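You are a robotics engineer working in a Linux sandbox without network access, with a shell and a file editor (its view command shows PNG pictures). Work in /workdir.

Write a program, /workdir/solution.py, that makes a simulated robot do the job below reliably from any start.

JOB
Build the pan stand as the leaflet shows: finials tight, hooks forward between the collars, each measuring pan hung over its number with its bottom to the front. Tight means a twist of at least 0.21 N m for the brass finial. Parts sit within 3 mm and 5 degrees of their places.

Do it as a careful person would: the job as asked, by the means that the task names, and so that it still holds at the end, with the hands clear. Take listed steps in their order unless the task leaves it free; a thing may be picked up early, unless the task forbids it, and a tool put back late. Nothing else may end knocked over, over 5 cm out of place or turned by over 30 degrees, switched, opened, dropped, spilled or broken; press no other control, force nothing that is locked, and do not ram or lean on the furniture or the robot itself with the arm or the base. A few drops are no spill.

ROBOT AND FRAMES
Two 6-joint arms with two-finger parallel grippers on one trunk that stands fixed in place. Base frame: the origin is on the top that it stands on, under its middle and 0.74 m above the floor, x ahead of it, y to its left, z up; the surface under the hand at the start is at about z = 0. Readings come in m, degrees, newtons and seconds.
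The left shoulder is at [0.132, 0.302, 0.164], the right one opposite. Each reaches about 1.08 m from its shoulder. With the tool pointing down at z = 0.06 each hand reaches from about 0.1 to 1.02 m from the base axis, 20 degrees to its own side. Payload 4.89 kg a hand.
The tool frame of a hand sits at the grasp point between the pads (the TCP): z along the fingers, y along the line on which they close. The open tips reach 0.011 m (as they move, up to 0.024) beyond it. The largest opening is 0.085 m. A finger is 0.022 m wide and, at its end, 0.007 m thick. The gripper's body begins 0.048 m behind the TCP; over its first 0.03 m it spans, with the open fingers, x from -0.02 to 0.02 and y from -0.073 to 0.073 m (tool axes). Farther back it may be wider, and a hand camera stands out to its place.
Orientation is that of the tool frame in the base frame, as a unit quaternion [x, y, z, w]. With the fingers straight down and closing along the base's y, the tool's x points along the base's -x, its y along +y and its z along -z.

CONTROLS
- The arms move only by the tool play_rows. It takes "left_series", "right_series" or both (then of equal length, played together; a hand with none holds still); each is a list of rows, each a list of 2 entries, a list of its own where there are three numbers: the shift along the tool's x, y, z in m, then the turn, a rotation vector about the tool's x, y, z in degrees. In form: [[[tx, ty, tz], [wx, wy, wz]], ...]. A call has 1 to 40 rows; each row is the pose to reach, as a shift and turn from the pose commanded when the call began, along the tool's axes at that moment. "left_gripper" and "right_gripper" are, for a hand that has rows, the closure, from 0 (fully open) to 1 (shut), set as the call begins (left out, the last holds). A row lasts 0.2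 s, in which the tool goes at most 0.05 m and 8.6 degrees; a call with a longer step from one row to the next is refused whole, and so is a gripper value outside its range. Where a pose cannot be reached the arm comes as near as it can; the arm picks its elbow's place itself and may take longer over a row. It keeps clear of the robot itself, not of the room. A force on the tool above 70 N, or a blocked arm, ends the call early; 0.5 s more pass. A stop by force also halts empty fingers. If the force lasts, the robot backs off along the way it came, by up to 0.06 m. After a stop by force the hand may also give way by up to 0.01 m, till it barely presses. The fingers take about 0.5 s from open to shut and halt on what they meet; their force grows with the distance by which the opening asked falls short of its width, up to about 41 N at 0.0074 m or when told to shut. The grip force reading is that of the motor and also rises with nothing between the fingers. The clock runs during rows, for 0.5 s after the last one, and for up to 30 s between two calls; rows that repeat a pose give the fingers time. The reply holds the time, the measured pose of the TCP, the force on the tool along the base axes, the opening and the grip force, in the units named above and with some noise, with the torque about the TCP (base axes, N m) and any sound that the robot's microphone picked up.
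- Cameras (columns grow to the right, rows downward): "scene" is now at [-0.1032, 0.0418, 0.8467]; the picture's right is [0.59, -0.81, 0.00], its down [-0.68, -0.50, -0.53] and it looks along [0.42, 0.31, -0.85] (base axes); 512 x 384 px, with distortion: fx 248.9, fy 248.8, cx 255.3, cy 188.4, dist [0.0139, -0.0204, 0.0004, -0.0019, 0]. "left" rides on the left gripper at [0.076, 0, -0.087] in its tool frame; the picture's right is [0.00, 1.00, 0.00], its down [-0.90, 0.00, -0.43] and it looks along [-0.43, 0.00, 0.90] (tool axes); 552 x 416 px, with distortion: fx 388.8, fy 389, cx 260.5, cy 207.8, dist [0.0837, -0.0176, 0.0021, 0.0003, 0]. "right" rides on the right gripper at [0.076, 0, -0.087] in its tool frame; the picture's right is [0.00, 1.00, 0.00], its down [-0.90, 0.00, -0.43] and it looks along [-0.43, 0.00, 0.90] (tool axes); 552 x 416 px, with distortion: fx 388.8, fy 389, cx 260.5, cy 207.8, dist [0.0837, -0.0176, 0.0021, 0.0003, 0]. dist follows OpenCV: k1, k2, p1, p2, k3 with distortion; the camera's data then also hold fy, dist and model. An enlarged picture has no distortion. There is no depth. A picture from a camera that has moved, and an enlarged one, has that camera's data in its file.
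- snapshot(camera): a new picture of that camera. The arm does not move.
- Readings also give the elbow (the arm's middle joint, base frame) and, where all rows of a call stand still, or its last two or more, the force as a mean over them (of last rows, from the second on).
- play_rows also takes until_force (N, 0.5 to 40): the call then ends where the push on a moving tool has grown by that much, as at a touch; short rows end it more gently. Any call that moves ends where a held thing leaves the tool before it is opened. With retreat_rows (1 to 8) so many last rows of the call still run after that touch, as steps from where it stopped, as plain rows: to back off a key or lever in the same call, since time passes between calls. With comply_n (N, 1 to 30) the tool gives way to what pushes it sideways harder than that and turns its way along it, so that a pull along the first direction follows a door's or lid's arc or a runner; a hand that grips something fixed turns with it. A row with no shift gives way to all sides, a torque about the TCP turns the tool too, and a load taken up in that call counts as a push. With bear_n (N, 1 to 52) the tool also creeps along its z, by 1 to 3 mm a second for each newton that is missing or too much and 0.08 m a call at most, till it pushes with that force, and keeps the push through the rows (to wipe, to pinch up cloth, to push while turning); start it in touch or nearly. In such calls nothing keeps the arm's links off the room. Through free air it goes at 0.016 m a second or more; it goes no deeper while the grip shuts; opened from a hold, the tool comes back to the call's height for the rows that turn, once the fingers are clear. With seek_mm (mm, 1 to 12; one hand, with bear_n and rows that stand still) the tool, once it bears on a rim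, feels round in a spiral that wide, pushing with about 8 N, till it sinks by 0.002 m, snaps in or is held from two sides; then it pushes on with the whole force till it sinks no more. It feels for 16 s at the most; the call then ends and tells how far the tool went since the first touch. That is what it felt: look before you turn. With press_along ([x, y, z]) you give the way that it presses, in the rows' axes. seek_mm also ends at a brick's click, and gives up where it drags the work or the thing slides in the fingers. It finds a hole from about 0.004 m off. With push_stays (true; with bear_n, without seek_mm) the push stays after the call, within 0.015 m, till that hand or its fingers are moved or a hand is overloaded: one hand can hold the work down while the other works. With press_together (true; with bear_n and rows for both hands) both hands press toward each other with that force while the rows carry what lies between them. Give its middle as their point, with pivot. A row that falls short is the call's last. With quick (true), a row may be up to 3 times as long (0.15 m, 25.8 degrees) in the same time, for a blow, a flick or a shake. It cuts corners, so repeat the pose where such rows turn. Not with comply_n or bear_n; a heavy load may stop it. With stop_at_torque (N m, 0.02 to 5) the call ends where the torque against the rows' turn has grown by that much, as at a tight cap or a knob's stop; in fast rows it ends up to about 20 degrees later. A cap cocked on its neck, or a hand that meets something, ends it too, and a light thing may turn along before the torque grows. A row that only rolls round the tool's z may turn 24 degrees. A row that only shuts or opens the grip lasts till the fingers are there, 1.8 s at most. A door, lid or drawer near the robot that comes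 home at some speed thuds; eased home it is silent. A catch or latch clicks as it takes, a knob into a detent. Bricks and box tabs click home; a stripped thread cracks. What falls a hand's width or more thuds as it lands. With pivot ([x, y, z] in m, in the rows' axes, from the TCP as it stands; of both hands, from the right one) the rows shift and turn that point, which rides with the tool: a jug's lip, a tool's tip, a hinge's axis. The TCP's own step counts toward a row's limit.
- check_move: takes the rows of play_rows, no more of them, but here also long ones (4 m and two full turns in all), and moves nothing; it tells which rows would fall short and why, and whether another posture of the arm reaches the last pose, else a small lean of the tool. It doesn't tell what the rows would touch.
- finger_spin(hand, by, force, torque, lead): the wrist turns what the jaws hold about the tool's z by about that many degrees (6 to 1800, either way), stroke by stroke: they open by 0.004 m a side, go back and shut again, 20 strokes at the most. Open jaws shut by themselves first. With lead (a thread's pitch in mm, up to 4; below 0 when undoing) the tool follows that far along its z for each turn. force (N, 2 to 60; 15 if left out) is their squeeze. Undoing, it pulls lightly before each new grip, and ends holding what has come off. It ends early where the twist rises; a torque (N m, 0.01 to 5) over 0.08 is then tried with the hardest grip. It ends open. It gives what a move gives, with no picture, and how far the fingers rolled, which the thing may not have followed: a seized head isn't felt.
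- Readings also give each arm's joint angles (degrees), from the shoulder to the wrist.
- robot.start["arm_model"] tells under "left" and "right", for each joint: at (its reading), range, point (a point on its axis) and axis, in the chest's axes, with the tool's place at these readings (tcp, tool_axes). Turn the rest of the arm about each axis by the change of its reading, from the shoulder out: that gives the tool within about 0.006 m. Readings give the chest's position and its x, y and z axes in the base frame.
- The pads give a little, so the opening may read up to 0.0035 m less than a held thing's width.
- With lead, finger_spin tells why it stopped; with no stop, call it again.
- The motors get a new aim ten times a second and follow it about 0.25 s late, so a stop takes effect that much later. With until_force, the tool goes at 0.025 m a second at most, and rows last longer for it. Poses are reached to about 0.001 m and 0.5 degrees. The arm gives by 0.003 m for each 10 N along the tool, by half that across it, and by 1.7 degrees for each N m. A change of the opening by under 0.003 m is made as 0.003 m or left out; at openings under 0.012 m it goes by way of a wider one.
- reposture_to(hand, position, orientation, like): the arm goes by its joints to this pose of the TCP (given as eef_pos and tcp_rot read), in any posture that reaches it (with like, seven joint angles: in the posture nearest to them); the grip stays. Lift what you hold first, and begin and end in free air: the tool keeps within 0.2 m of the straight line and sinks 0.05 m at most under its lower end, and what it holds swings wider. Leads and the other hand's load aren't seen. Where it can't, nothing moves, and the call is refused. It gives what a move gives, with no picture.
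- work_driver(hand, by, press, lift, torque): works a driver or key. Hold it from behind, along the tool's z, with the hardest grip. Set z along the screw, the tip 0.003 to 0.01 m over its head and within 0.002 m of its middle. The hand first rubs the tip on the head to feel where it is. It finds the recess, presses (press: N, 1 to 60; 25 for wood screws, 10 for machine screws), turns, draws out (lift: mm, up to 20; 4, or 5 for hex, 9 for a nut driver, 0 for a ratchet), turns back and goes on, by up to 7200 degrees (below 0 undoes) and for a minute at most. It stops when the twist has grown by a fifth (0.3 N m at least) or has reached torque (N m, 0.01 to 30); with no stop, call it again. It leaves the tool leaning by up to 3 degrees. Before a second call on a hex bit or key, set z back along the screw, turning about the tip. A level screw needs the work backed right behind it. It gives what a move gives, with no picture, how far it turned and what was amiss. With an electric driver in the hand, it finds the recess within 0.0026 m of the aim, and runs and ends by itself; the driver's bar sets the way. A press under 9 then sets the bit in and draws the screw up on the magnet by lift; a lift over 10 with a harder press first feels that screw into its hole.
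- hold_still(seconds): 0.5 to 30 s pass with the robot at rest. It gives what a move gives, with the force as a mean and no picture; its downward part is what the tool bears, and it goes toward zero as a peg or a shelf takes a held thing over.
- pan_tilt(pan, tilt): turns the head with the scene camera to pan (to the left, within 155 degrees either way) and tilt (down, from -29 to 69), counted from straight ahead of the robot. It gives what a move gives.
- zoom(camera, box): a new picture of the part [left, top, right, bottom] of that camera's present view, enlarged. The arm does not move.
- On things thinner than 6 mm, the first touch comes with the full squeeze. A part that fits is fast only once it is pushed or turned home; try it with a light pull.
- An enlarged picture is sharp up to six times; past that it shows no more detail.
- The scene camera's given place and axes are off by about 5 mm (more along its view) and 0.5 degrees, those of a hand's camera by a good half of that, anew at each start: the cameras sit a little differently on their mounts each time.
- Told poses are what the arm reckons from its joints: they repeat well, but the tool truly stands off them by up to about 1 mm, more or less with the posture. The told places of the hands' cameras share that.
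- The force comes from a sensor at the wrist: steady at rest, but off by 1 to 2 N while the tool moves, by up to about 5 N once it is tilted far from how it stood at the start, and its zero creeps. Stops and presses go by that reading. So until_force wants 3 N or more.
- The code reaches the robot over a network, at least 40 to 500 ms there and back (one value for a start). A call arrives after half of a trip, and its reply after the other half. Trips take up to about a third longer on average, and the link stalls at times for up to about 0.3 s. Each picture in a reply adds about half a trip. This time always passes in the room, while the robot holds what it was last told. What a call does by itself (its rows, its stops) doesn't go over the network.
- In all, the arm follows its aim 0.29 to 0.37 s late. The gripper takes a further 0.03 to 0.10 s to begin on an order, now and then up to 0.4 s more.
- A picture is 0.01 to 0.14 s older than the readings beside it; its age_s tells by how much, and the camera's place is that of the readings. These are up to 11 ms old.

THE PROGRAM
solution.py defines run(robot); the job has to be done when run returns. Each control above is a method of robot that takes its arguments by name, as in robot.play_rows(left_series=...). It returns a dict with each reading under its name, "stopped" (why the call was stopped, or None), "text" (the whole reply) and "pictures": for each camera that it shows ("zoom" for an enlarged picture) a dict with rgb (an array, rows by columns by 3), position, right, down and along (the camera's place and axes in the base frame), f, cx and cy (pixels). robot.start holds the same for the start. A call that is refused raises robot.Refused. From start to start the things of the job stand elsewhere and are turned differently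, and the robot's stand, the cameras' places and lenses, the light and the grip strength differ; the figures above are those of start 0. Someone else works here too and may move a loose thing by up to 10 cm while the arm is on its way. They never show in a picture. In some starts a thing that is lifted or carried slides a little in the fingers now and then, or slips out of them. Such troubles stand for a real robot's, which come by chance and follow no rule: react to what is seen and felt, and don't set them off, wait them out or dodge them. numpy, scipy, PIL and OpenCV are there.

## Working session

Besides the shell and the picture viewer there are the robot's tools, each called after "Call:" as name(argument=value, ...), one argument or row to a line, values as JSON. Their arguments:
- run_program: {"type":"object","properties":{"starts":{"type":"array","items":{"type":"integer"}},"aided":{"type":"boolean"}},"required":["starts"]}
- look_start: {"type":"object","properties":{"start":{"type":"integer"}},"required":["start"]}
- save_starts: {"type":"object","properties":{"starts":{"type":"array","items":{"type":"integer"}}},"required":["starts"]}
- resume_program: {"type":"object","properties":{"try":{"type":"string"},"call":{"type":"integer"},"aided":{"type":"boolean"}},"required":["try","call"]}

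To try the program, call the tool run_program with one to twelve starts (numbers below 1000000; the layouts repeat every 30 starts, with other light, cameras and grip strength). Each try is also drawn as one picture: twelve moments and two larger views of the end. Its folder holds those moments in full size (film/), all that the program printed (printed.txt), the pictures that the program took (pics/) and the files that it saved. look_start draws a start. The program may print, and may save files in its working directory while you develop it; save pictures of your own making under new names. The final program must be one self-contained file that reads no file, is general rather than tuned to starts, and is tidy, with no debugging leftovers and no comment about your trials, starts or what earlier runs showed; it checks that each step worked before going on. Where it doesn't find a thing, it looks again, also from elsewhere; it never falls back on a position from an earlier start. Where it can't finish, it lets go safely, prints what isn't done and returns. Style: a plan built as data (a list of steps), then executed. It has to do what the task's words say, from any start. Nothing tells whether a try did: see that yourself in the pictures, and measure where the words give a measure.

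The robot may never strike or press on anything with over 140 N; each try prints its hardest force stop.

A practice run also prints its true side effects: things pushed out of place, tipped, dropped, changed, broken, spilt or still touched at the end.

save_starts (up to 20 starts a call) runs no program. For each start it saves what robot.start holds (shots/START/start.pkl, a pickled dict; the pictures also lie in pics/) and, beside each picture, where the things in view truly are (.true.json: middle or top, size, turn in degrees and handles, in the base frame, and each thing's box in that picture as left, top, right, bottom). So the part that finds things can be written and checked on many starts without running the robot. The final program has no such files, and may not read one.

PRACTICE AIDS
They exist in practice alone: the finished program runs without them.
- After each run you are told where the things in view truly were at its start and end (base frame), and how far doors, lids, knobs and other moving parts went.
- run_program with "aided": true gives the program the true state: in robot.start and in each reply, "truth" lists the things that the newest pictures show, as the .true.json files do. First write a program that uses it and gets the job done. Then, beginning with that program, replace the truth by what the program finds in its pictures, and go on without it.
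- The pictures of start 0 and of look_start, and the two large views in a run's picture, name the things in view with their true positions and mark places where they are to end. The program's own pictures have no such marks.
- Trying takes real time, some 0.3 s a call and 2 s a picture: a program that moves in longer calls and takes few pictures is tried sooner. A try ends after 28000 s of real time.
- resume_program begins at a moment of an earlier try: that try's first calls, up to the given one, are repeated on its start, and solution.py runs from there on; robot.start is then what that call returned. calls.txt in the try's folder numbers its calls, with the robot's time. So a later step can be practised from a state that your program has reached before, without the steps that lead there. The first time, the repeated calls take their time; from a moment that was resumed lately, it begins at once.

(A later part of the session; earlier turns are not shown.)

```bash
cd /workdir; cat src/40_vision.py src/50_parts.py
```

```text
# ---------------------------------------------------------------- pictures

class View:
    """A picture, its camera's pose, and the solids that stand in the way.

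    With a twin, only those edges count that the twin has at the same pixels."""

    def __init__(self, picture, pose=None, screens=()):
        axes = Rotation.from_matrix(np.array([picture[k] for k in ('right', 'down', 'along')]).T).as_matrix()
        self.pose, self.screens = pose or Pose(picture['position'], axes), list(screens)
        self.f = np.array([picture['f'], picture.get('fy', picture['f'])])
        self.centre = np.array([picture['cx'], picture['cy']])
        self.dist = np.array(picture.get('dist', np.zeros(5)), float)
        self.rgb, self.twin = np.asarray(picture['rgb']), None
        self.size = np.array(self.rgb.shape[1::-1])
        smooth = cv2.GaussianBlur(self.rgb.astype(np.float32), (0, 0), 0.7)
        self.slopes = [cv2.Scharr(smooth, -1, *d, scale=1 / 32) for d in ((1, 0), (0, 1))]
        self.grain = max(float(np.median(np.linalg.norm(self.slopes[0], axis=2))), 0.7)

    def project(self, points, pose=None):
        """Pixels of points; those far outside the picture all land off it."""
        seen = (pose or self.pose).inv() @ points
        xy = seen[..., :2] / np.maximum(seen[..., 2:], 1e-4)
        x, y = np.moveaxis(np.clip(xy, -1.1, 1.1), -1, 0)
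        (k1, k2, p1, p2, k3), r2 = self.dist, x * x + y * y
        gain = 1 + r2 * (k1 + r2 * (k2 + r2 * k3))
        bent = np.stack([x * gain + 2 * p1 * x * y + p2 * (r2 + 2 * x * x),
                         y * gain + 2 * p2 * x * y + p1 * (r2 + 2 * y * y)], -1)
        return bent * self.f + self.centre

    def news(self, old):
        """How clearly (0 to 1) each pixel shows an edge that an older picture from the same pose lacks."""
        now, then = (np.linalg.norm(np.dstack(view.slopes), axis=2) for view in (self, old))
        gain = np.maximum(now - 1.3 * cv2.dilate(then, np.ones((3, 3))) - 2 * self.grain, 0)
        return gain / (gain + 4 * self.grain)

    def bare(self, bodies):
        """A mask of the pixels that are clear of some bodies, each given by points round it."""
        mask = np.ones(self.size[::-1], np.float32)
        for points in bodies:
            pixels = self.project(points)
            if self.inside(pixels).any():
                cv2.fillConvexPoly(mask, cv2.convexHull(pixels.astype(np.int32)), 0)
        return cv2.erode(mask, np.ones((11, 11)))

    def inside(self, pixels, margin=3):
        return np.all((pixels >= margin) & (pixels <= self.size - 1 - margin), axis=-1)

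    def sample(self, image, pixels):
        return cv2.remap(image, pixels.astype(np.float32), None, cv2.INTER_LINEAR, borderMode=cv2.BORDER_REPLICATE)

    def edges(self, shape, pose):
        """The rows of the shape's outline that are in view, their pixels, the normals there,
        and by how many pixels an edge may lie off them and still count as met."""
        eye = pose.inv() @ self.pose.p
        far = max(min(solid.distance(eye) for solid in shape), 0.05)
        rows = outline(shape, eye, 4 * far / self.f[0])
        points = pose @ rows[:, :3]
        pixels = self.project(points)
        along = self.project(points + 1e-4 * rows[:, 3:6] @ pose.R.T) - pixels
        length, scale = np.linalg.norm(along, axis=1), self.f[0] / np.linalg.norm(points - self.pose.p, axis=1)
        keep = self.inside(pixels) & (length > 5e-6 * scale)
        for screen in self.screens:
            keep &= ~screen.hides(points, self.pose.p)
        normals = along[keep, ::-1] * [1, -1] / length[keep, None]
        return rows[keep], pixels[keep], normals, np.maximum(0.00025 * scale[keep], 1)

    def steps(self, pixels, normals, reach):
        """Offsets along the normals at which the picture has a like edge, and how clear each is (0 to 1)."""
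        offsets = np.arange(-np.ceil(reach) - 1, np.ceil(reach) + 1.5)
        at = pixels[:, None] + offsets[:, None] * normals[:, None]
        gx, gy = (self.sample(slope, at) for slope in self.slopes)
        nx, ny = normals[:, 0, None, None], normals[:, 1, None, None]
        across, along = np.linalg.norm(gx * nx + gy * ny, axis=2), np.linalg.norm(gx * ny - gy * nx, axis=2)
        a, b, c = across[:, :-2], across[:, 1:-1], across[:, 2:]
        peak = (b > a) & (b >= c) & self.inside(at[:, 1:-1], 1)
        strength = np.maximum(b - 1.5 * along[:, 1:-1] - self.grain, 0) * peak
        clear = (strength / (strength + 4 * self.grain)).astype(np.float32)
        if self.twin:
            clear = np.minimum(clear, cv2.dilate(self.twin.steps(pixels, normals, reach)[1], np.ones((1, 3))))
        return offsets[1:-1] + peak * (a - c) / np.minimum(2 * (a + c - 2 * b), -1e-6), clear


def agreement(view, shape, pose):
    """For each visible point of a shape's outline, the number of its solid and how well (0 to 1) an edge meets it."""
    rows, pixels, normals, leeway = view.edges(shape, pose)
    if not len(rows):
        return np.zeros((0, 2))
    offsets, clear = view.steps(pixels, normals, 3 * leeway.max())
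    return np.c_[rows[:, 6], (clear * np.exp(-0.25 * (offsets / leeway[:, None]) ** 2)).max(1)]


def support(views, shape, pose):
    """How well (0 to 1) the pictures bear out a shape at a pose; a piece that is amiss counts heavily."""
    piece, met = np.vstack([agreement(view, shape, pose) for view in views]).T
    if len(piece) < 15:
        return 0.0
    count = np.bincount(piece.astype(int))
    share = np.bincount(piece.astype(int), met) / np.maximum(count, 1)
    return float(np.exp(np.average(np.log(share + 0.02), weights=np.sqrt(count))))


def settle(starts, slope, offsets, clear, blurs):
    """Draws several states onto the nearest edges and returns the one that meets most.

    slope says how each outline point moves with the state, offsets and clear what edges lie across it."""
    states, slope, offsets, clear = (np.array(a, np.float32) for a in (starts, slope, offsets, clear))
    products = (slope[:, :, None] * slope[:, None]).reshape(len(slope), -1)
    for k, blur in enumerate(blurs):
        miss = offsets - (states @ slope.T)[..., None]
        weight = clear ** 2 * np.exp(-0.5 * np.minimum((miss / blur) ** 2, 60))
        best = weight.argmax(2)[..., None]
        miss, weight = (np.take_along_axis(a, best, 2)[..., 0] for a in (miss, weight))
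        merit = np.sqrt(weight).sum(1) - 0.002 * len(slope) * (states ** 2).sum(1)
        keep = np.argsort(-merit)[:max(len(states) * 2 // 3, 1) if k else None]
        states, miss, weight = states[keep], miss[keep], weight[keep]
        trust = weight / (blur ** 2 + 4 * miss ** 2)
        normal = (trust @ products).reshape(-1, *states.shape[1:] * 2) + np.eye(states.shape[1], dtype=np.float32)
        states = states + np.linalg.solve(normal, ((trust * miss) @ slope - states)[..., None])[..., 0]
    return states[0]


def fit(views, shape, guess, slack, mount_slack=None, spreads=(1, 0.3, 0, 0), frame=None):
    """The pose near a guess at which a shape's edges lie on those in the pictures.

    slack says how far it may be off (mm, degrees) along and about the base's axes, or those of a frame.
    With mount_slack the cameras' poses get one shared correction too, which is left in the views."""
    pose = frame or Pose(guess.p)
    local = pose.inv() @ guess
    shape = [solid.placed(local) for solid in shape]
    slack = np.r_[slack, np.zeros(6) if mount_slack is None else mount_slack]
    ways, cameras = np.diag(slack)[slack > 0], [view.pose for view in views]
    state, dice = np.zeros(len(ways)), np.random.default_rng(0)
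    for spread in spreads:
        found = []
        for view, camera in zip(views, cameras):
            now = state @ ways
            rows, pixels, normals, leeway = view.edges(shape, pose.nudged(now[:6]))
            if spread:
                rows, pixels, normals, leeway = (a[::1 + len(a) * len(views) // 600] for a in (rows, pixels, normals, leeway))
            if not len(rows):
                continue
            moved = [view.project(pose.nudged(s[:6]) @ rows[:, :3], camera.nudged(s[6:])) for s in now + 0.001 * ways]
            slope = ((moved - pixels) * normals).sum(2).T / 0.001
            reach = np.minimum(4 * leeway + 2 * spread * np.linalg.norm(slope, axis=1), 110)
            offsets, clear = view.steps(pixels, normals, reach.max())
            clearest = np.argsort(-clear * (np.abs(offsets) < reach[:, None]), axis=1)[:, :8]
            offsets, clear = (np.take_along_axis(a, clearest, 1) for a in (offsets, clear))
            found.append((slope / leeway[:, None], (offsets + (slope @ state)[:, None]) / leeway[:, None], clear))
        if not found:
            break
        starts = state + spread * dice.normal(size=(1 + int(160 * spread), len(ways)))
        starts[0] = state
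        state = settle(starts, *(np.vstack(a) for a in zip(*found)),
                       (6, 4, 3, 2, 1.5, 1.2, 1, 1) if spread else (1.5, 1.2, 1, 1, 1))
        for view, camera in zip(views, cameras):
            view.pose = camera.nudged((state @ ways)[6:])
    return pose.nudged((state @ ways)[:6]) @ local


def finger_screens(tool, opening):
    """What the fingers hide from the hand's camera."""
    y, tip = opening * 500, finger_tip(opening) * 1000
    solids = [block([-12, s * (y - 1), tip + 1], [12, s * (y + 9), tip - 45]) for s in (-1, 1)]
    solids += [block([-15, s * (y + 2), tip - 12], [15, s * (y + 15), tip - 70]) for s in (-1, 1)]
    solids += [block([-20, s * (y + 4), tip - 32], [20, s * (y + 35), tip - 70]) for s in (-1, 1)]
    return [solid.placed(tool) for solid in solids]


TURNS = 12


class Scanner:
    """Matches shapes against the edges in pictures, on a grid within reach (along x, y) of a frame's origin."""

    def __init__(self, views, frame, reach, size, cell):
        self.views, self.frame, self.cell, self.levels = views, frame, cell, {}
        self.pad = int(size / cell) + 2
        self.counts = [int(r / cell) for r in np.broadcast_to(reach, 2)]

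    def maps(self, level):
        """For each of TURNS directions, how clearly the pictures show such an edge near each cell of a level."""
        if level not in self.levels:
            fine = [self.cell * np.arange(-n - self.pad, n + self.pad + 0.1, 0.5) for n in self.counts]
            grid = np.stack([*np.meshgrid(*fine, indexing='ij'), np.full([len(a) for a in fine], level)], -1)
            maps = np.zeros((TURNS, *grid[::2, ::2].shape[:2]), np.float32)
            for view in self.views:
                pixels = view.project(self.frame @ grid)
                image = cv2.GaussianBlur(view.sample(view.rgb, pixels).astype(np.float32), (0, 0), 0.8)
                gy, gx = (cv2.Scharr(image, -1, *d, scale=1 / 32) for d in ((1, 0), (0, 1)))
                c, s = (gx * gx - gy * gy).sum(2), 2 * (gx * gy).sum(2)
                size = np.hypot(c, s) + 1e-6
                strength = np.maximum(np.sqrt(size) - view.grain, 0) * view.inside(pixels)
                clear = strength / (strength + 5 * view.grain)
                for k in range(TURNS):
                    cos, sin = float(np.cos(2 * np.pi * k / TURNS)), float(np.sin(2 * np.pi * k / TURNS))
                    like = clear * np.maximum(-(c * cos + s * sin) / size, 0) ** 4
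                    maps[k] = np.maximum(maps[k], cv2.dilate(like, np.ones((3, 3)))[::2, ::2])
            self.levels[level] = maps - 0.7 * cv2.blur(maps.mean(0), (5, 5))
        return self.levels[level]

    def scan(self, shape, yaws, count, lie=Pose()):
        """Merits and poses of the likeliest places for a shape that lies in a given way, seen along the frame's z."""
        rows = outline([solid.placed(lie) for solid in shape], 50 * Z, 1.5 * self.cell)
        rows = rows[np.abs(rows[:, 5]) < 0.8]
        levels, (nx, ny) = np.round(rows[:, 2] / (3 * self.cell)), self.counts
        scores = np.zeros((len(yaws), 2 * nx + 1, 2 * ny + 1), np.float32)
        for level in np.unique(levels):
            part, maps = rows[levels == level], self.maps(3 * self.cell * level)
            for score, yaw in zip(scores, yaws):
                cells = np.round(part[:, :3] @ turn(Z, yaw).T / self.cell).astype(int) + self.pad
                kinds = np.round((np.degrees(np.arctan2(part[:, 4], part[:, 3])) + yaw) / 180 * TURNS).astype(int) % TURNS
                for (i, j, _), k in zip(cells.tolist(), kinds.tolist()):
                    score += maps[k, i:i + 2 * nx + 1, j:j + 2 * ny + 1]
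        found = []
        for _ in range(count):
            k, i, j = np.unravel_index(scores.argmax(), scores.shape)
            found.append((scores[k, i, j] / np.sqrt(len(rows)),
                          self.frame @ flat([(i - nx) * self.cell, (j - ny) * self.cell, 0], yaws[k]) @ lie))
            scores[np.abs(wrap(np.array(yaws) - yaws[k])) < 20, max(i - 4, 0):i + 5, max(j - 4, 0):j + 5] = -np.inf
        return found


# ---------------------------------------------------------------- the parts (shapes in mm, places in m)

def square(x, y, half, low, high):
    return block([x - half, y - half, low], [x + half, y + half, high])


def circle(centre, radius, axis=Z):
    return rod(centre, centre, radius, axis)


def mat(a, b):
    return [block([-a, -b, 12], [a, b, 12]), block([-a - 3, -b - 3, 0], [a + 3, b + 3, 11.9], drawn=False)]


def pan(radius, depth):
    """Origin in the middle of the bottom's outside, z out of it, x along the handle."""
    ring, face = radius + HANDLE, 3 - depth
    return [circle([0, 0, 0], radius - 0.7), rod([0, 0, -depth], [0, 0, -0.8], radius),
            block([radius - 1, -5.5, -depth + 0.1], [ring - 8, 5.5, face - 0.1]),
            rod([ring, 0, -depth], [ring, 0, face], 10.7), circle([ring, 0, face], 6.7), circle([ring, 0, -depth], 6.7)]


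HANDLE = 51.9
SOCKETS = (-160, 160)
FLOOR = 0.0213
SEATS = (-108, -36, 36, 108)
WIRE = np.array([[10.5, 0, -14.7], [10.5, 0, -41.7], [21, 0, -49.6], [36.1, 0, -37.6]])
PANS = {'25 ml pan': (19.5, 24.1), '40 ml pan': (22.4, 28.7), '60 ml pan': (25.4, 32.8), '80 ml pan': (28.6, 34.5)}

FOOT_MARKS = [block([34, -145, 22.2], [54.2, 145, 22.2])] + \
             [s for y in SOCKETS for s in (square(0, y, 14.1, 22, 47), square(0, y, 9.6, 47, 47))]
FOOT = [block([-59.7, -184.5, 0], [59.7, 184.5, 21.5])] + FOOT_MARKS
POST = [square(0, 0, 8, 0, 200), rod([0, 0, 199], [0, 0, 220.4], 3.95), circle([0, 0, 222], 3)]
BAR = [block([-6.85, -171.8, -6.85], [6.85, 171.8, 6.85])] + \
      [block([-8.75, y + d - 1.7, -8.75], [8.75, y + d + 1.7, 8.75]) for y in SEATS for d in (-10.5, 10.5)]
HOLES = [circle([0, y, z], 4.9) for y in SOCKETS for z in (-7, 7)] + [block([-7, -172, -7], [7, 172, 7], drawn=False)]
FINIAL = [rod([0, 0, 4.3], [0, 0, 14.6], 13.1), ball([0, 0, 23.7], 7.7), rod([0, 0, 0], [0, 0, 4.5], 7.5), circle([0, 0, 0], 4),
          rod([0, 0, 14], [0, 0, 19], 5, drawn=False)]
HOOK = [block([-9.4, -6.85, -2], [9.4, 6.85, 0]), block([7.4, -6.8, -22.3], [10, 6.8, -0.5]),
        block([-10, -6.8, -14.4], [-7.4, 6.8, -0.5])] + [rod(a, b, 1.1) for a, b in zip(WIRE, WIRE[1:])]
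HOOK_BOARD = mat(135, 115) + [block([-7, -108, 59], [7, 108, 73])] + [square(-100, y, 14, 12, 36) for y in (-50, 50)]
PAN_BOARD = mat(165, 110)
RAIL_BOARD = mat(30, 185) + [block([-25, y - 5, 12], [25, y + 5, 18]) for y in (-72, 72)]


class Part:
    """A thing on the table: its shape, how it is told from others, how it can lie, and where it is.

    levels, yaws and cell set the grid on which it is sought as it lies at first, slack how far a fit may move it.
    likes are the turns that leave it as it is. pinches are pairs of points (mm) that the pads can press.
    lies are the ways to set it down, the most useful first, each with the lean from which it settles into it."""

    def __init__(self, name, shape, telling=None, enough=0.4, levels=(0,), yaws=range(-40, 41, 2), cell=0.004,
                 slack=(8, 8, 1, 0.3, 0.3, 3), likes=(np.eye(3),), pinches=(), lies=()):
        self.name, self.shape, self.telling, self.enough = name, shape, telling, enough
        self.levels, self.yaws, self.cell, self.slack = levels, list(yaws), cell, slack
        self.likes, self.pinches, self.lies = np.array(likes), np.array(pinches) / 1000, list(lies)
        self.skin = np.vstack([solid.edges(np.array([50, 0.3, 0]), 0.004) for solid in shape])[:, :3]
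        self.top, self.middle = self.skin[:, 2].max(), (self.skin.min(0) + self.skin.max(0)) / 2
        self.size = np.linalg.norm(self.skin - self.middle, axis=1).max()
        self.base = self.local = self.origin = None
        self.rivals = []

    @property
    def pose(self):
        return self.base.pose @ self.local if self.base else self.local

    @pose.setter
    def pose(self, pose):
        self.local = self.base.pose.inv() @ pose if self.base else pose

    def rest(self, base, local):
        """Lets the part ride on another one (or on none) at a pose in that one's frame."""
        self.base, self.local = base, local

    def lose(self):
        self.rest(None, None)

    def solids(self, pose=None):
        return [solid.placed(pose or self.pose) for solid in self.shape if solid.half.min() > 0]

    def score(self, views, pose):
        whole = support(views, self.shape, pose)
        return whole if self.telling is None else min(whole, support(views, self.telling, pose))

    def sights(self):
        """Directions from which the part looks different, some 14 degrees apart."""
        z, a = np.linspace(1, -1, 1500), 2.4 * np.arange(1500)
        kept = np.zeros((0, 3))
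        for way in np.c_[np.sqrt(1 - z * z) * np.cos(a), np.sqrt(1 - z * z) * np.sin(a), z]:
            if not np.any(self.likes @ way @ kept.T > 0.97):
                kept = np.vstack([kept, way])
        return kept


def across(middle, way, width):
    return [np.add(middle, side * width / 2 * np.asarray(way)) for side in (-1, 1)]


def kit():
    """All the things of the job, by name."""
    quarters, outward = range(0, 360, 90), turn(Y, 90)
    parts = [Part('foot', FOOT, slack=(8, 8, 0, 0, 0, 3)), Part('hook board', HOOK_BOARD, enough=0.35),
             Part('pan board', PAN_BOARD, enough=0.6), Part('rail board', RAIL_BOARD)]
    parts += [Part('rail', BAR, enough=0.3, levels=(0.009, 0.027), yaws=np.arange(-90, 90, 1.5), cell=0.002,
                   slack=(8, 8, 8, 3, 3, 3), likes=[turn(Y, a) @ turn(X, b) for a in quarters for b in (0, 180)],
                   pinches=[across([0, y, 0], way, 14) for y in (0, -65, 65) for way in (X, Z)], lies=[(np.eye(3), 10)])]
    parts += [Part('post %d' % k, POST, enough=0.35, levels=(0.012,), yaws=range(-45, 45, 6), cell=0.001,
                   slack=(2, 2, 0, 1.5, 1.5, 3), likes=[turn(Z, a) for a in quarters],
                   pinches=[across([0, 0, z], way, 16) for z in (104, 135, 75) for way in (Y, X)],
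                   lies=[(outward.T, 10)]) for k in (1, 2)]
    parts += [Part('finial %d' % k, FINIAL, enough=0.42, levels=(0.012, 0), yaws=[0], cell=0.002,
                   slack=(5, 5, 0, 0, 0, 0), likes=[turn(Z, a) for a in range(0, 360, 3)],
                   pinches=[across([0, 0, 11], turn(Z, a) @ Y, 27.5) for a in (0, 30, -30, 60, -60, 90)]
                   + [across([0, 0, 15.7], Z, 31.4), across([0, 0, 26], Y, 15.4)],
                   lies=[(np.eye(3), 14), (turn(Y, 120) @ turn(Z, 180), 30)]) for k in (1, 2)]
    parts += [Part('hook %d' % k, HOOK, enough=0.25, levels=(0.075,), yaws=range(-20, 21, 4), cell=0.001,
                   slack=(2, 4, 0, 0.3, 1, 2),
                   pinches=[across([0, 0, -6], X, 20), across([0, 0, -7], Y, 14), [[-10, 0, -14.4], [10, 0, 0]]]
                   + [[[x, 0, 0], [22, 0, -51]] for x in (-10, 10)],
                   lies=[(outward @ turn(Z, a), 55) for a in (90, -90)]) for k in (1, 2, 3, 4)]
    pans = [Part(name, pan(radius, depth), pan(radius, depth)[:2], 0.38, (depth / 1000 + 0.012, depth / 1000),
                 range(0, 360, 4), 0.002, (5, 5, 0, 0, 0, 4),
                 pinches=[across([0, 0, -0.4 * depth], turn(Z, a) @ Y, 2 * radius) for a in range(0, 180, 20)]
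                 + [across([0, 0, -depth / 2], Z, depth), across([radius + 20, 0, 1.5 - depth], Y, 11)],
                 lies=[(turn(Z, 180), 40)] + [(outward @ turn(Z, a), 15) for a in (80, -80, 115, -115)] + [(turn(Z, 90) @ turn(X, 180), 30)])
            for name, (radius, depth) in PANS.items()]
    for part in pans:
        part.rivals = [other for other in pans if other is not part]
    return {part.name: part for part in parts + pans}
```

```bash
cd /workdir; cat src/60_bench.py src/65_finding.py
```

```text
# ---------------------------------------------------------------- knowing where things are

def camera_over(point, distance, lean=0.0, side=0.0, roll=0.0):
    """The tool pose whose camera looks at a point from above, leaning toward a side (degrees from +x)."""
    camera = Pose(point + distance * Z, turn(Z, roll) @ np.array([Y, X, -Z]).T)
    return camera.turned(turn(Z, side) @ Y, lean, point) @ CAMERA.inv()


class Bench:
    """The hand, its camera, and all that is known about the things on the table."""

    def __init__(self, robot):
        self.robot, self.parts = robot, kit()
        self.foot, self.rail = self.parts['foot'], self.parts['rail']
        self.hooks = [part for part in self.parts.values() if part.shape is HOOK]
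        self.fixtures = [block([-900, -2000, -900], [900, 2000, 0]), block([-160, -40, 0], [0, 40, 900]),
                         block([-900, 0, 720], [100, 2000, 800])]
        self.wall = self.held = self.grip = None
        self.overviews, self.before, self.blocked, self.idle = [], [], [], []
        self.hand = Hand(robot, 'left', Pose([0.48, 0.9, 0.33], down(45)), self.obstacles)
        self.other = Hand(robot, 'right', Pose([0.48, -0.45, 0.33], down(0)), self.obstacles)
        self.lens = View(robot.start['pictures']['left'])
        self.mount = self.hand.pose.inv() @ self.lens.pose

    def obstacles(self, but=()):
        placed = [part for part in self.parts.values() if part.pose is not None and part not in (self.held, *but)]
        return self.fixtures + self.idle + [solid for part in placed for solid in part.solids()]

    def room(self, tool, opening, but=()):
        """The room round the arm at a pose. The fingers may come closer than the rest."""
        q = self.hand.kin.solve(tool)
        if q is None or any(np.dot(tool.gap(other), [1, 0.0003]) < 0.0012 for other in self.blocked):
            return -1.0
        obstacles, fingers = self.obstacles(but), finger_balls(opening)
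        centres = tool @ fingers[:, :3]
        gap = min((solid.distance(centres) - fingers[:, 3]).min() for solid in obstacles)
        return float(min(self.hand.kin.clearance(q, obstacles)[0], 0.008 + 2.5 * gap))

    def look(self, at=None):
        """A picture from the hand's camera, enlarged round some points if they are given."""
        tool = self.hand.pose
        if at is None:
            picture = self.robot.snapshot(camera='left')['pictures']['left']
        else:
            pixels = self.lens.project(at, tool @ self.mount)
            low, high = pixels.min(0), pixels.max(0)
            half = self.lens.size / 2 * np.clip(((high - low + 24) / self.lens.size).max(), 0.25, 0.98)
            middle = np.clip((low + high) / 2, half, self.lens.size - half)
            picture = self.robot.zoom(camera='left', box=np.r_[middle - half, middle + half].round().tolist())['pictures']['zoom']
        view = View(picture, tool @ self.mount, finger_screens(tool, self.hand.opening))
        view.tool = tool
        return view

    def look_from(self, tools, at=None):
        """A picture from the first of some tool poses that the arm can get to, or None."""
        for tool in tools:
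            if self.room(tool, self.hand.opening) > ROOM and self.hand.route(tool):
                self.hand.go(tool)
                return self.look(at)
        return None

    def look_at(self, point, distance, roll=0.0):
        """A picture of a place, from as nearly above as the arm can get, or None."""
        leans = [(0, 0)] + list(itertools.product((15, 28, 42), (0, -45, -90, 45, 90, 180)))
        return self.look_from(camera_over(np.array(point, float), share * distance, *lean, roll + more)
                              for more in (0, 60, -60) for lean in leans for share in (1, 0.82))

    def refit(self, part, views, slack=None, pivot=(0, 0, 0)):
        """Brings a part's pose up to date if the pictures show it about there."""
        pose = fit(views, part.shape, part.pose, slack or part.slack, frame=Pose(part.pose @ pivot))
        if part.score(views, pose) < part.enough or self.outdone(part, views, pose):
            return False
        part.pose = pose
        return True

    def floor(self, points):
        """The height of the board or the table under points."""
        boards = [part.solids()[0] for name, part in self.parts.items() if 'board' in name and part.pose is not None]
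        return 0.012 * np.any([board.distance(points * [1, 1, 0] + 0.006 * Z) < 0 for board in boards], axis=0)

    def outdone(self, part, views, pose):
        """Whether the same kind of part in another size fits a place better."""
        for other in part.rivals:
            guess = pose.shifted((other.levels[0] - part.levels[0]) * max(pose.R[2, 2], 0) * Z)
            if other.score(views, fit(views, other.shape, guess, part.slack, spreads=(0.4, 0, 0))) > part.score(views, pose):
                return True
        return False

    def spot(self, part, views, centre, reach):
        """Searches pictures for a part within reach of a place."""
        twins = [other.pose.p for other in self.parts.values()
                 if other.shape is part.shape and other is not part and other.pose is not None]
        size = part.size + np.hypot(*part.middle[:2])
        scanners = [Scanner(views, Pose([*centre[:2], z]), reach, size, part.cell) for z in part.levels]
        guesses = [guess for scanner in scanners for _, guess in scanner.scan(part.shape, part.yaws, 4)]
        poses = [fit(views, part.shape, guess, part.slack, spreads=(0.4, 0, 0)) for guess in guesses]
        poses = [pose for pose in poses if all(np.linalg.norm(pose.p - twin) > 0.012 for twin in twins)
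                 and (len(part.levels) == 1 or abs(pose.p[2] - min(part.levels) - self.floor(pose.p)) < 0.008)]
        scores = np.array([part.score(views, pose) for pose in poses])
        for k in np.argsort(-scores):
            if scores[k] >= part.enough and not self.outdone(part, views, poses[k]):
                part.pose = poses[k]
                return True
        return False

    def search(self, part, centre=None, reach=0.15):
        """Looks for a part round a place (its last one if none is given), from one side after another."""
        centre = np.array([*(part.pose.p if centre is None else centre)[:2], part.levels[0] + part.top])
        distance = 0.42 - centre[2] if part.cell > 0.001 else 0.2
        for offset in ((0.04, 0, 0), (0.12, 0, 0), (0.02, 0.11, 0), (0.02, -0.11, 0), (-0.06, 0, 0)):
            view = self.look_at(centre + np.array(offset) * distance / 0.4, distance)
            if view and self.spot(part, [view], centre, reach):
                return view
        raise Trouble('the %s is not to be seen' % part.name)

    def park_right_arm(self):
        if self.other.line(self.other.home, 0.16):
            raise Trouble('the right arm is still in the way')
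        self.idle = self.other.solids()

    def change_hands(self):
        """Parks the hand at work and lets the other one take over."""
        self.hand.go(self.hand.home, opening=FULL_OPENING)
        self.hand, self.other, self.idle = self.other, self.hand, self.hand.solids()

    def find_wall(self):
        """The wall behind the robot meets the table in a dark line."""
        xs, ys = np.arange(-0.42, -0.16, 0.002), np.arange(-0.55, -0.1, 0.005)
        grid = np.stack([*np.meshgrid(xs, ys, indexing='ij'), np.zeros((len(xs), len(ys)))], -1)
        for pan in (-110, -125, -95):
            self.robot.pan_tilt(pan=pan, tilt=69)
            view = View(self.robot.snapshot(camera='scene')['pictures']['scene'])
            shade = np.median(view.sample(view.rgb, view.project(grid)).mean(2), axis=1)
            dip = 1 - shade[7:-7] / np.minimum(shade[:-14], shade[14:])
            if dip.max() > 0.1:
                self.wall = xs[7 + dip.argmax()] + 0.004
                self.fixtures.append(block([-900, -2000, 0], [self.wall * 1000, 2000, 2000]))
                self.robot.pan_tilt(pan=32, tilt=52)
                return
        raise Trouble('the wall behind the arm is not to be seen')

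    def survey(self):
        """Finds the boards and the foot, and on the boards the parts."""
        parts, x = self.parts, self.wall + 0.63
        views = [view for view in (self.look_at([x, y, 0], 0.42) for y in (0.4, 0.14)) if view]
        self.find(parts['hook board'], views, [x, 0.12], 0.2)
        board = parts['hook board']
        for k, y in enumerate((0.05, -0.05), 1):
            parts['post %d' % k].rest(board, Pose([-0.1, y, 0.012]))
        for k, y in enumerate((-0.072, -0.024, 0.024, 0.072), 1):
            parts['hook %d' % k].rest(board, Pose([0, y, 0.075]))
        for k, y in enumerate((-0.05, 0.05), 1):
            self.find(parts['finial %d' % k], views, board.pose @ [0.095, y, 0], 0.05)
        views += [view for view in (self.look_at(p, 0.42) for p in ([x + 0.1, 0.5, 0], [x, 0.8, 0])) if view]
        self.find(self.foot, views, [x - 0.08, 0.47], (0.16, 0.22))
        self.find(self.rail, views, [x + 0.08, 0.5], (0.15, 0.22))
        self.find(parts['rail board'], views, [x + 0.08, self.foot.pose.p[1]], (0.1, 0.12))
        self.find(parts['pan board'], views, [x, 0.82], 0.2)
        board = parts['pan board'].pose
        edge = [board.p[0] - 0.205, 0.54, 0]
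        self.fixtures += [block([-120, 0, 0], [0, 1000, 300]).placed(Pose(edge, turn(Y, -25))),
                          block([-600, 0, 0], [-125, 1000, 272]).placed(Pose(edge))]
        for name in PANS:
            self.spot(parts[name], views, board.p, (0.22, 0.18))
        self.overviews = views

    def find(self, part, views, centre, reach):
        if not self.spot(part, views, centre, reach):
            self.search(part, centre, np.add(reach, 0.08))

    def calibrate(self):
        """Learns how the camera really sits on the hand, from pictures of a socket with the hand rolled."""
        for y in (-0.16, 0.16, -0.16):
            place = self.foot.pose @ [0.05, 0.62 * y, 0]
            place[0] = max(place[0], self.wall + 0.6)
            stances = [(0.25, -10), (0.25, 110), (0.15, 140), (0.15, 30), (0.15, -80), (0.25, -130)]
            views = [self.look_from(Pose(place + (z + up) * Z + out * X, down(yaw)) for up in (0, 0.05) for out in (0, 0.05))
                     for z, yaw in stances]
            views = [view for view in views if view]
            if len(views) < 4:
                continue
            every, pose = views + self.overviews, self.foot.pose
            pose = fit(every, FOOT, pose.levelled(), [5, 5, 0, 0, 0, 1], [3, 3, 6, 0.4, 0.4, 0.4], (1, 0.5, 0.2))
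            pose = fit(every, FOOT_MARKS, pose, [3, 3, 0, 0, 0, 1], [3, 3, 3, 0.4, 0.4, 0.4], (0.1, 0, 0))
            if min(support([view], FOOT_MARKS, pose) for view in views) > 0.4:
                self.mount, self.foot.pose = views[0].tool.inv() @ views[0].pose, pose
                for name, part in self.parts.items():
                    if 'board' in name:
                        part.pose = part.pose.levelled()
                        self.refit(part, self.overviews, self.foot.slack)
                    elif part.base is None and part.pose is not None and part is not self.foot:
                        self.refit(part, self.overviews)
                return
            self.overviews = [self.search(self.foot)]
        raise Trouble('the pictures of the foot do not agree')


# ---------------------------------------------------------------- finding what has fallen or been moved

def tumble(part, views, point):
    """Poses, any way up and near a point, at which a part's edges lie on those in some pictures."""
    cell, poses = 0.001 if part.size < 0.04 else 0.002, []
    yaws, sights = np.arange(0, 360, np.degrees(3.4 * cell / part.size)), part.sights()
    for view in views[:2]:
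        frame = Pose(point, onto(Z, view.pose.p - point))
        scanner = Scanner([view], frame, 0.018 + 0.25 * part.size, part.size, cell)
        found = [scanner.scan(part.shape, yaws, 1, Pose(R=onto(way, Z)) @ Pose(-part.middle))[0] for way in sights]
        guesses = []
        for _, guess in sorted(found, key=lambda pair: -pair[0]):
            if len(guesses) < 14 and all(guess.gap(other)[1] > 20 for other in guesses):
                guesses.append(guess)
        poses += [fit(views, part.shape, guess, (2, 2, 9, 7, 7, 0.12 / part.size), spreads=(1, 0.3, 0),
                      frame=Pose(guess @ part.middle, frame.R)) for guess in guesses]
    poses.sort(key=lambda pose: -part.score(views, pose))
    return [fit(views, part.shape, pose, (2, 2, 2, 4, 4, 4), spreads=(0.6, 0.3, 0, 0), frame=Pose(pose @ part.middle))
            for pose in poses[:7]]


class Finder(Bench):

    def loose(self, but=None):
        """The parts of the stand, bar the foot, whose places are known."""
        return [part for part in self.parts.values() if part.lies and part.pose is not None and part is not but]

    def look_round(self):
        """Takes pictures of the whole table, to tell later what has changed on it."""
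        first, last = (self.parts[name].pose.p[1] for name in ('hook board', 'pan board'))
        points = np.linspace([self.wall + 0.63, last, 0], [self.wall + 0.63, first - 0.1, 0], 6)
        self.hand.grip(FULL_OPENING)
        views = [self.look_from(camera_over(point, distance, lean) for lean in (9 + 11 * (k % 2), 28, 0) for distance in (0.42, 0.37))
                 for k, point in enumerate(points)]
        self.before = [view for view in views if view]

    def changes(self, part):
        """Takes those pictures anew; returns them and the places where something of a part's size has turned up."""
        xs, ys = np.arange(0.12, self.wall + 0.82, 0.003), np.arange(-0.3, 1.15, 0.003)
        grid = np.stack([*np.meshgrid(xs, ys, indexing='ij'), np.full((len(xs), len(ys)), 0.02)], -1)
        bodies = [other.pose @ other.skin for other in self.loose(part)]
        news, seen, views = np.zeros(grid.shape[:2]), np.zeros(grid.shape[:2]), []
        self.hand.grip(FULL_OPENING)
        for old in self.before:
            view = self.look_from([old.tool])
            if view:
                fingers = [screen.edges(view.pose.p, 0.02)[:, :3] for screen in view.screens]
                pixels, bare = view.project(grid), view.bare(bodies + fingers)
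                news += view.inside(pixels) * view.sample(cv2.blur(view.news(old) * bare, (3, 3)), pixels)
                seen += view.inside(pixels) * view.sample(bare, pixels)
                views.append(view)
        news, places = news / (seen + 0.5), []
        for _ in range(4):
            place = grid[np.unravel_index(cv2.GaussianBlur(news, (0, 0), min(part.size, 0.06) / 0.006).argmax(), news.shape)]
            for _ in range(6):
                near = np.linalg.norm(grid - place, axis=2) < 1.15 * part.size + 0.005
                place = np.average(grid[near], 0, news[near] + 1e-9)
            print('   change', place, round(news[near].sum(), 1))
            if news[near].sum() > 2:
                places.append(place)
            news[near] = 0
        return views, places

    def study(self, part, point):
        """The score and the pose of a part that lies any way up near a point, from pictures from three sides."""
        near, views = max(0.19, 2.3 * part.size), []
        screens = [solid for other in self.loose(part) for solid in other.solids()] + self.parts['hook board'].solids()[1:2]
        leans = [(0, 0)] + list(itertools.product((30, 15, 45), (-70, 70, 0, -35, 35, -120, 120)))
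        tools = [camera_over(point, distance, *lean, roll) for distance in sorted({near, max(near, 0.3), 0.41})
                 for lean in leans for roll in (0, 60, -60)]
        tools.sort(key=lambda tool: any(screen.hides(point[None], tool @ CAMERA.p)[0] for screen in screens))
        self.hand.grip(FULL_OPENING)
        for _ in range(3):
            view = self.look_from((tool for tool in tools if all(angle(tool @ CAMERA.p - point, view.pose.p - point) > 24 for view in views)),
                                  point + 0.4 * near * np.array([X, Y, -X, -Y]))
            if view:
                view.screens += screens
                views.append(view)

        def merit(pose):
            gap = min(solid.distance(pose @ part.skin).min() for solid in self.obstacles([part]))
            taken = any(np.linalg.norm(pose @ part.middle - other.pose @ other.middle) < 0.012 for other in self.loose(part))
            return part.score(views, pose) - 0.15 * (abs(gap) > 0.005) - taken

        pose = max(tumble(part, views, point), key=merit, default=Pose())
        return merit(pose) if len(views) > 1 else 0, pose

    def accept(self, part, pose):
        """Notes a pose, with the part's x upward or else forward if it is alike all round, and trued if it lies flat."""
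        middle, R = pose @ part.middle, max(pose.R @ part.likes, key=lambda R: R[:, 0] @ [0.2, 0, 1])
        if part.size < 0.1 and angle(R[:, 2], Z) < 4:
            R = onto(R[:, 2], Z) @ R
        part.rest(None, Pose(middle - R @ part.middle, R))

    def locate(self, part, hint=None):
        """Finds a part again: near a hint, where the table has changed, where it was, or round about there."""
        def places():
            if hint is not None:
                yield hint
            views, changed = self.changes(part)
            yield from changed
            if part.origin is not None:
                yield part.origin @ part.middle
                if part.cell > 0.001 and self.spot(part, views, part.origin.p, 0.16):
                    yield part.pose @ part.middle

        best = (0, None)
        part.lose()
        for place in places():
            part.lose()
            best = max(best, self.study(part, place), key=lambda pair: pair[0])
            if best[0] > 0.42:
                break
        if best[0] < 0.3:
            raise Trouble('the %s is not to be found' % part.name)
        self.accept(part, best[1])
```

```bash
cd /workdir; cat src/70_handling.py
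```

```text
# ---------------------------------------------------------------- taking and carrying

HOVER = 0.06


def backed(tool, by):
    return tool @ Pose(-by * Z)


def leaning(part, place, grip, most):
    """A part's pose at a place, leant by up to some degrees so that the tool that holds it stands more upright."""
    z = (place @ grip.inv()).R[:, 2]
    pose = place.turned(unit(np.cross(z, -Z) + 1e-9), min(most, angle(z, -Z)), place @ part.middle)
    return pose.shifted(((place @ part.skin)[:, 2].min() - (pose @ part.skin)[:, 2].min()) * Z)


class Handler(Finder):
    """Takes parts up, carries them and lets them go."""

    def choose(self, part, grips, goals=(), but=(), pose=None):
        """Of some grips (the tool's pose in a part's frame, the opening), the first with ample room
        to take the part where it is (or at a pose) and to bring it to its goals."""
        rooms, pose = [], pose or part.pose
        for grip, opening in grips:
            tool = pose @ grip
            room = min(self.room(tool, opening, [part]), self.room(backed(tool, HOVER), opening), 0.016)
            if room > 0:
                room = min([room] + [self.room(goal @ grip, opening, [part, *but]) for goal in goals])
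            if room == 0.016 and self.hand.route(backed(tool, HOVER), opening):
                return grip, opening
            rooms.append(room * (room < 0.016))
        for k in np.argsort(-np.array(rooms), kind='stable')[:6]:
            grip, opening = grips[k]
            if rooms[k] > 0.008 and self.hand.route(backed(pose @ grip, HOVER), opening):
                return grip, opening
        return None

    def close_in(self, tool):
        """Moves the open fingers the last stretch to a pose. If they meet something, that pose is not tried again."""
        hand = self.hand
        hand.line(backed(tool, 0.025), 0.05, until_force=8)
        hand.line(tool, 0.03, until_force=6)
        if hand.pose.gap(tool)[0] < 0.003:
            return True
        self.blocked.append(tool)
        hand.line(backed(tool, HOVER))
        return False

    def reach(self, part, grips, goals=(), but=(), slack=None):
        """Brings the open fingers round a part, looking on the way whether it is still there."""
        hand = self.hand
        for _ in range(7):
            if part.pose is None:
                self.locate(part)
            choice = self.choose(part, grips(), goals, but)
            if choice is None:
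                self.rearrange(part, lambda pose: self.choose(part, grips(), goals, but, pose))
                continue
            grip, opening = choice
            hand.go(backed(part.pose @ grip, HOVER), opening=opening)
            part.origin, views = part.pose, [self.look()]
            if not self.refit(part, views, slack):
                if part.lies:
                    part.lose()
                    raise Trouble('the %s is not where it was' % part.name)
                self.search(part)
            elif part.pose.gap(part.origin)[0] < 0.008:
                hand.line(backed(part.pose @ grip, 0.03))
                views.append(self.look())
                if not (self.refit(part, views[1:], slack) and self.refit(part, views, slack)):
                    hand.line(backed(hand.aim, HOVER))
                elif self.close_in(part.pose @ grip):
                    return choice
        raise Trouble('the fingers did not get round the %s' % part.name)

    def take(self, part, grips, width, goals=(), but=(), lift=0.05, slack=None):
        """Takes a part and lifts it; afterwards self.grip is its pose in the hand."""
        hand = self.hand
        if self.held is part:
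            return
        for _ in range(3):
            grip, opening = self.reach(part, grips, goals, but, slack)
            if -0.0035 < hand.grip(0) - width < 0.002:
                self.hold(part, grip.inv())
                part.origin = part.pose
                hand.line(hand.aim.shifted(lift * Z), 0.04)
                return
            hand.grip(opening)
            hand.line(backed(hand.aim, HOVER))
        raise Trouble('the %s would not be gripped' % part.name)

    def pinches(self, part):
        """Ways to pinch a part as it lies. Each has a cost, the pose of the finger tips, that pose once the pads
        have turned the part square to them, and the width."""
        skews = [turn(axis, degrees) for axis, degrees in ((X, 0), (Z, 24), (Z, -24), (X, 22), (X, -22))]
        for skew, ends, side, tilt in itertools.product(skews, part.pinches, (1, -1), range(-55, 67, 11)):
            a, b = part.pose @ ends
            y, width = side * unit(b - a), np.linalg.norm(b - a)
            z = unit(y * y[2] - Z + 1e-9)
            square = Pose((a + b) / 2, np.array([np.cross(y, z), y, z]).T @ turn(Y, tilt))
            approach = square @ Pose(R=skew)
            if abs(approach.R[2, 1]) < 0.62 and self.room(backed(approach, 0.05), width + 0.012, [part]) > 0.008:
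                yield 25 * (skew is not skews[0]) + 0.3 * abs(tilt) + 30 * abs(y[2]), approach, square, width

    def clear_opening(self, part, tool, width):
        """An opening with which the fingers get round a part at a tool pose, or None."""
        def gap(opening):
            bulk = np.vstack([finger_balls(opening), self.hand.kin.palm])
            return min((solid.distance(tool @ bulk[:, :3]) - bulk[:, 3]).min() for solid in part.solids())

        for opening in (min(width + more, FULL_OPENING) for more in (0.016, 0.009, 0.006)) if gap(width) > -0.003 else ():
            if gap(opening) > 0.001 and all(self.room(backed(tool, by), opening, [part]) > 0.009 for by in (0, 0.015, HOVER)):
                return opening
        return None

    def places(self, part):
        """Where a part may be set down: for each way to lie, the most useful first, some poses and the lean it allows."""
        board, obstacles = self.parts['hook board'].pose, self.obstacles([part])
        points = [board @ [0.09, y, 0] for y in (-0.04, 0.03)]
        points += [[self.wall + x, board.p[1] - y, 0] for y in (0.19, 0.24) for x in (0.69, 0.62)]
        if part.rivals:
            points = [self.parts['pan board'].pose @ [x, y, 0] for x in (0.06, 0) for y in (0, -0.05, 0.05)] + points

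        def spread(R):
            for yaw, point in itertools.product((0, -30, 30, -60, 60, -90, 90, 180), points):
                pose = flat(point, yaw) @ Pose(R=R) @ Pose(-part.middle)
                skin = pose @ part.skin
                floor = self.floor(np.vstack([skin + 0.012 * way for way in (X, -X, Y, -Y)]))
                pose = pose.shifted((floor.max() - skin[:, 2].min()) * Z)
                gap = min(solid.distance(skin * [1, 1, 0] + 0.03 * Z).min() for solid in obstacles)
                far, degrees = pose.gap(part.pose)
                if np.ptp(floor) == 0 and skin[:, 0].max() < self.wall + 0.79 and gap > 0.015 and (far > 0.02 or degrees > 40):
                    yield pose

        if part is self.rail:
            roll = Pose(R=turn(Y, -90 * (part.pose.R[2, 0] > 0.7)))
            yield [self.parts['rail board'].pose @ flat([0, 0, 0.025], yaw) @ roll for yaw in (0, 180)], 0
            return
        if part.shape is HOOK:
            bar = [board @ flat([0, y, 0.075], yaw) for yaw in (0, 180) for y in (-0.024, -0.072, 0.024, 0.072)]
            yield [pose for pose in bar if all(other.pose.gap(pose)[0] > 0.022 for other in self.loose(part))], 0
        for R, lean in part.lies + [(part.pose.R, 25)]:
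            yield list(spread(R)), lean

    def plan_move(self, part, ready):
        """A pinch, its opening, the way up, the pose to let go at and, if the part is then ready, its pose then."""
        hand, pinches, ready = self.hand, list(self.pinches(part)), functools.lru_cache(None)(ready)

        @functools.lru_cache(None)
        def opening_at(approach, width, aside, depth):
            return self.clear_opening(part, approach @ Pose([aside, 0, depth - finger_tip(width)]), width)

        def holds(place, lean):
            """The pinches with room to take the part and, as far as the floor goes, to set it down."""
            def strain(pinch):
                tilt = angle(place.R @ part.pose.R.T @ pinch[2].R[:, 2], -Z) - lean
                return pinch[0] + 0.3 * max(tilt, 0) + max(tilt - 50, 0)

            for _, approach, square, width in sorted(pinches, key=strain):
                bulk = np.vstack([finger_balls(width), hand.kin.palm + [0, 0, 0, 0.01]])
                for depth, aside in itertools.product((0.008, 0.005, 0.0025, 0), (0, 0.003, -0.003)):
                    tip = Pose([aside, 0, depth - finger_tip(width)])
                    grip = (square @ tip).inv() @ part.pose
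                    there = leaning(part, place, grip, lean) @ grip.inv()
                    if ((there @ bulk[:, :3])[:, 2] - bulk[:, 3]).min() > self.floor(place.p) - 0.002 \
                            and opening_at(approach, width, aside, depth):
                        yield approach @ tip, grip, width, opening_at(approach, width, aside, depth)
                        break

        def carries(tool, grip, width, opening, pose):
            """The pose to lift the part to, if there is a way to the pinch and from it to a pose."""
            load, lying = np.vstack([solid.bulk() for solid in part.solids(grip)]), part.pose
            if not hand.route(backed(tool, HOVER), opening):
                return None
            part.pose = None
            lifts = (tool.shifted(0.035 * Z), backed(tool, 0.04).shifted(0.012 * Z), tool.shifted([0.04, 0, 0.012]))
            lift = next((lift for lift in lifts if self.room(lift, width) > 0.009
                         and hand.route(pose.shifted(0.035 * Z) @ grip.inv(), width, lift, load)), None)
            part.pose = lying
            return lift

        for rank, (places, most) in enumerate(self.places(part)):
            for lean in sorted({0, most / 2, most}) if places else ():
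                for tool, grip, width, opening in itertools.islice(holds(places[0], lean), 8):
                    for place in places:
                        pose = leaning(part, place, grip, lean)
                        goal = pose.shifted(0.003 * Z) @ grip.inv()
                        if all(self.room(over, opening, [part]) > 0.01 for over in (goal, goal.shifted(0.035 * Z), backed(goal, 0.04))) \
                                and (rank or ready(place)):
                            lift = carries(tool, grip, width, opening, pose)
                            if lift:
                                return tool, grip, width, opening, lift, pose, None if rank else place
                            break
        return None

    def move(self, part, tool, grip, width, opening, lift, pose, place):
        """Carries out a planned move, and returns where to look for the part unless its pose is known."""
        hand = self.hand
        print('   move', hand.name, part.name, part.pose, 'tool', tool, 'to', pose, 'tool', pose @ grip.inv(), width, place)
        hand.go(backed(tool, HOVER), opening=opening)
        if not self.close_in(tool):
            return None
        part.origin = part.pose
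        if hand.grip(0) < 0.5 * width:
            self.blocked.append(tool)
            self.let_go(opening)
            return part.pose @ part.middle
        self.hold(part, grip)
        hand.line(tool.shifted(0.008 * Z), 0.04)
        hand.line(lift, 0.04)
        hand.go(pose.shifted(0.035 * Z) @ grip.inv(), 0.12)
        self.set_down(pose)
        self.let_go(opening)
        part.pose = place or pose
        return None if place else pose @ part.middle

    def fetch(self, part):
        """Lets the other hand bring a part into the open."""
        self.change_hands()
        try:
            plan = self.plan_move(part, lambda pose: False)
            if plan is None:
                raise Trouble('there is no room to take the %s' % part.name)
            return self.move(part, *plan)
        finally:
            if self.hand.load is not None:
                self.put_back()
            self.change_hands()

    def rearrange(self, part, ready):
        """Picks a part up any way and sets it down in the open, turned as far as one move can toward how it is needed."""
        plan = self.plan_move(part, ready)
        hint = self.move(part, *plan) if plan else self.fetch(part)
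        if hint is not None:
            self.locate(part, hint)

    def drag(self, part, grips, width, goal):
        """Slides a part over the table toward a pose and looks where it has got to."""
        hand = self.hand
        _, opening = self.reach(part, lambda: grips)
        if abs(hand.grip(0) - width) < 0.004:
            self.held, self.grip = part, hand.aim.inv() @ part.pose
            self.put(goal(), 0.04)
        self.let_go(opening)
        part.pose = part.pose.levelled()
        view = self.look_at(part.pose.p, 0.38)
        if not (view and self.refit(part, [view])):
            self.search(part)

    def hold(self, part, grip):
        self.held, self.grip = part, grip
        part.rest(None, part.pose)
        self.hand.load = np.vstack([solid.bulk() for solid in part.solids(grip)])

    def forget(self):
        """Notes that the held part has fallen."""
        self.held.lose()
        self.held = self.grip = self.hand.load = None
        self.hand.grip(FULL_OPENING)

    def bring(self, pose):
        """Carries the held part to a pose over the stand, staying low over the table for as long as it can."""
        hand, tool = self.hand, pose @ self.grip.inv()
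        for x in (0.11, 0.13, 0.15) if tool.p[2] > hand.aim.p[2] + 0.08 else ():
            low = Pose([self.foot.pose.p[0] + x, tool.p[1], hand.aim.p[2]], tool.R)
            way = self.room(low, hand.opening) > ROOM and hand.route(low)
            if way and max(stop.p[2] for stop in hand.kin.poses(way)) < low.p[2] + 0.07:
                hand.go(low, 0.12)
                break
        hand.go(tool, 0.12)

    def put(self, pose, speed=0.03, **options):
        """Moves the held part straight to a pose."""
        return self.hand.line(pose @ self.grip.inv(), speed, **options)

    def lower(self, pose, force=8):
        """Lowers the held part till it bears on something, and returns how far above a pose that is."""
        self.put(pose.shifted(-(0.003 + 0.0003 * force) * Z), 0.02, until_force=force)
        return (self.hand.pose @ self.grip).p[2] - pose.p[2]

    def set_down(self, pose):
        """Lowers the held part to a pose, by a way on which the long leg of a hook finds the front of a bar."""
        forward = turn(Z, pose.yaw) @ X
        for aside in (0, 0.0015, -0.0015, 0.003, -0.003):
            for x, z in ((0.0015, 0.03), (0.0015, 0.0185), (0, 0.0175)):
                self.put(pose.shifted((aside + x) * forward + z * Z), 0.02, until_force=6)
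            short = self.lower(pose.shifted(aside * forward), 8)
            print('   short', short, self.hand.force)
            if short < 0.008 or self.held.shape is not HOOK or pose.p[2] < 0.07:
                return
            self.hand.line(self.hand.aim.shifted((0.03 - short) * Z), 0.03)
        raise Trouble('the %s does not go over the bar' % self.held.name)

    def put_back(self):
        """Sets the held part down where it was taken from or, with no way there, right under the hand."""
        hand, part = self.hand, self.held
        over = part.origin.shifted(0.04 * Z) @ self.grip.inv()
        if hand.route(over):
            hand.go(over, 0.12)
        here = hand.pose @ self.grip
        self.lower(here.shifted((part.origin.p[2] - here.p[2]) * Z), 5)
        self.let_go(min(hand.opening + 0.014, FULL_OPENING))
        if part.pose.gap(part.origin)[0] > 0.005:
            part.lose()

    def let_go(self, opening, back=HOVER):
        hand = self.hand
        if self.held:
            self.held.pose = hand.pose @ self.grip
        self.held = self.grip = hand.load = None
        hand.grip(opening)
        ways = [backed(hand.aim, share * back) for share in (1, 0.85, 0.7, 0.55)]
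        hand.line(next((way for way in ways if self.room(way, opening) > ROOM), ways[-1]), 0.06)

    def inspect(self, stops, slack=None, detail=None, sags=(0.004, 0.009)):
        """Carries the held part to two poses and returns pictures of what lies beyond it.

        With slack (mm across and along the line of sight, degrees of spin and of swing) it also measures how the
        part sits between the pads; its edges are those that stay put from one pose to the other."""
        hand, part, seen = self.hand, self.held, []
        for move, stop in zip((self.bring, self.put), stops):
            move(stop)
            seen.append([self.look()] + ([] if detail is None else [self.look(hand.pose @ self.grip @ detail)]))
        if slack:
            views, (across, depth, spin, swing) = seen[1], slack
            for view, twin in zip(views, seen[0]):
                view.twin = twin
            sight = hand.pose @ Pose(0.018 * Z, turn(Y, -36))
            poses = [fit(views, part.shape, (hand.pose @ self.grip).shifted(-sag * Z), (across, 0.4, depth, spin, swing, spin),
                         frame=sight) for sag in (0, *sags)]
            pose = max(poses, key=lambda pose: part.score(views, pose) + 0.1 * (pose is poses[0]))
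            if part.score(views, pose) < 0.36:
                raise Trouble('the %s is not in the fingers as it should be' % part.name)
            self.hold(part, hand.pose.inv() @ pose)
        views = seen[0] + seen[1]
        for view in views:
            view.twin, view.screens = None, view.screens + part.solids(view.tool @ self.grip)
        return views
```

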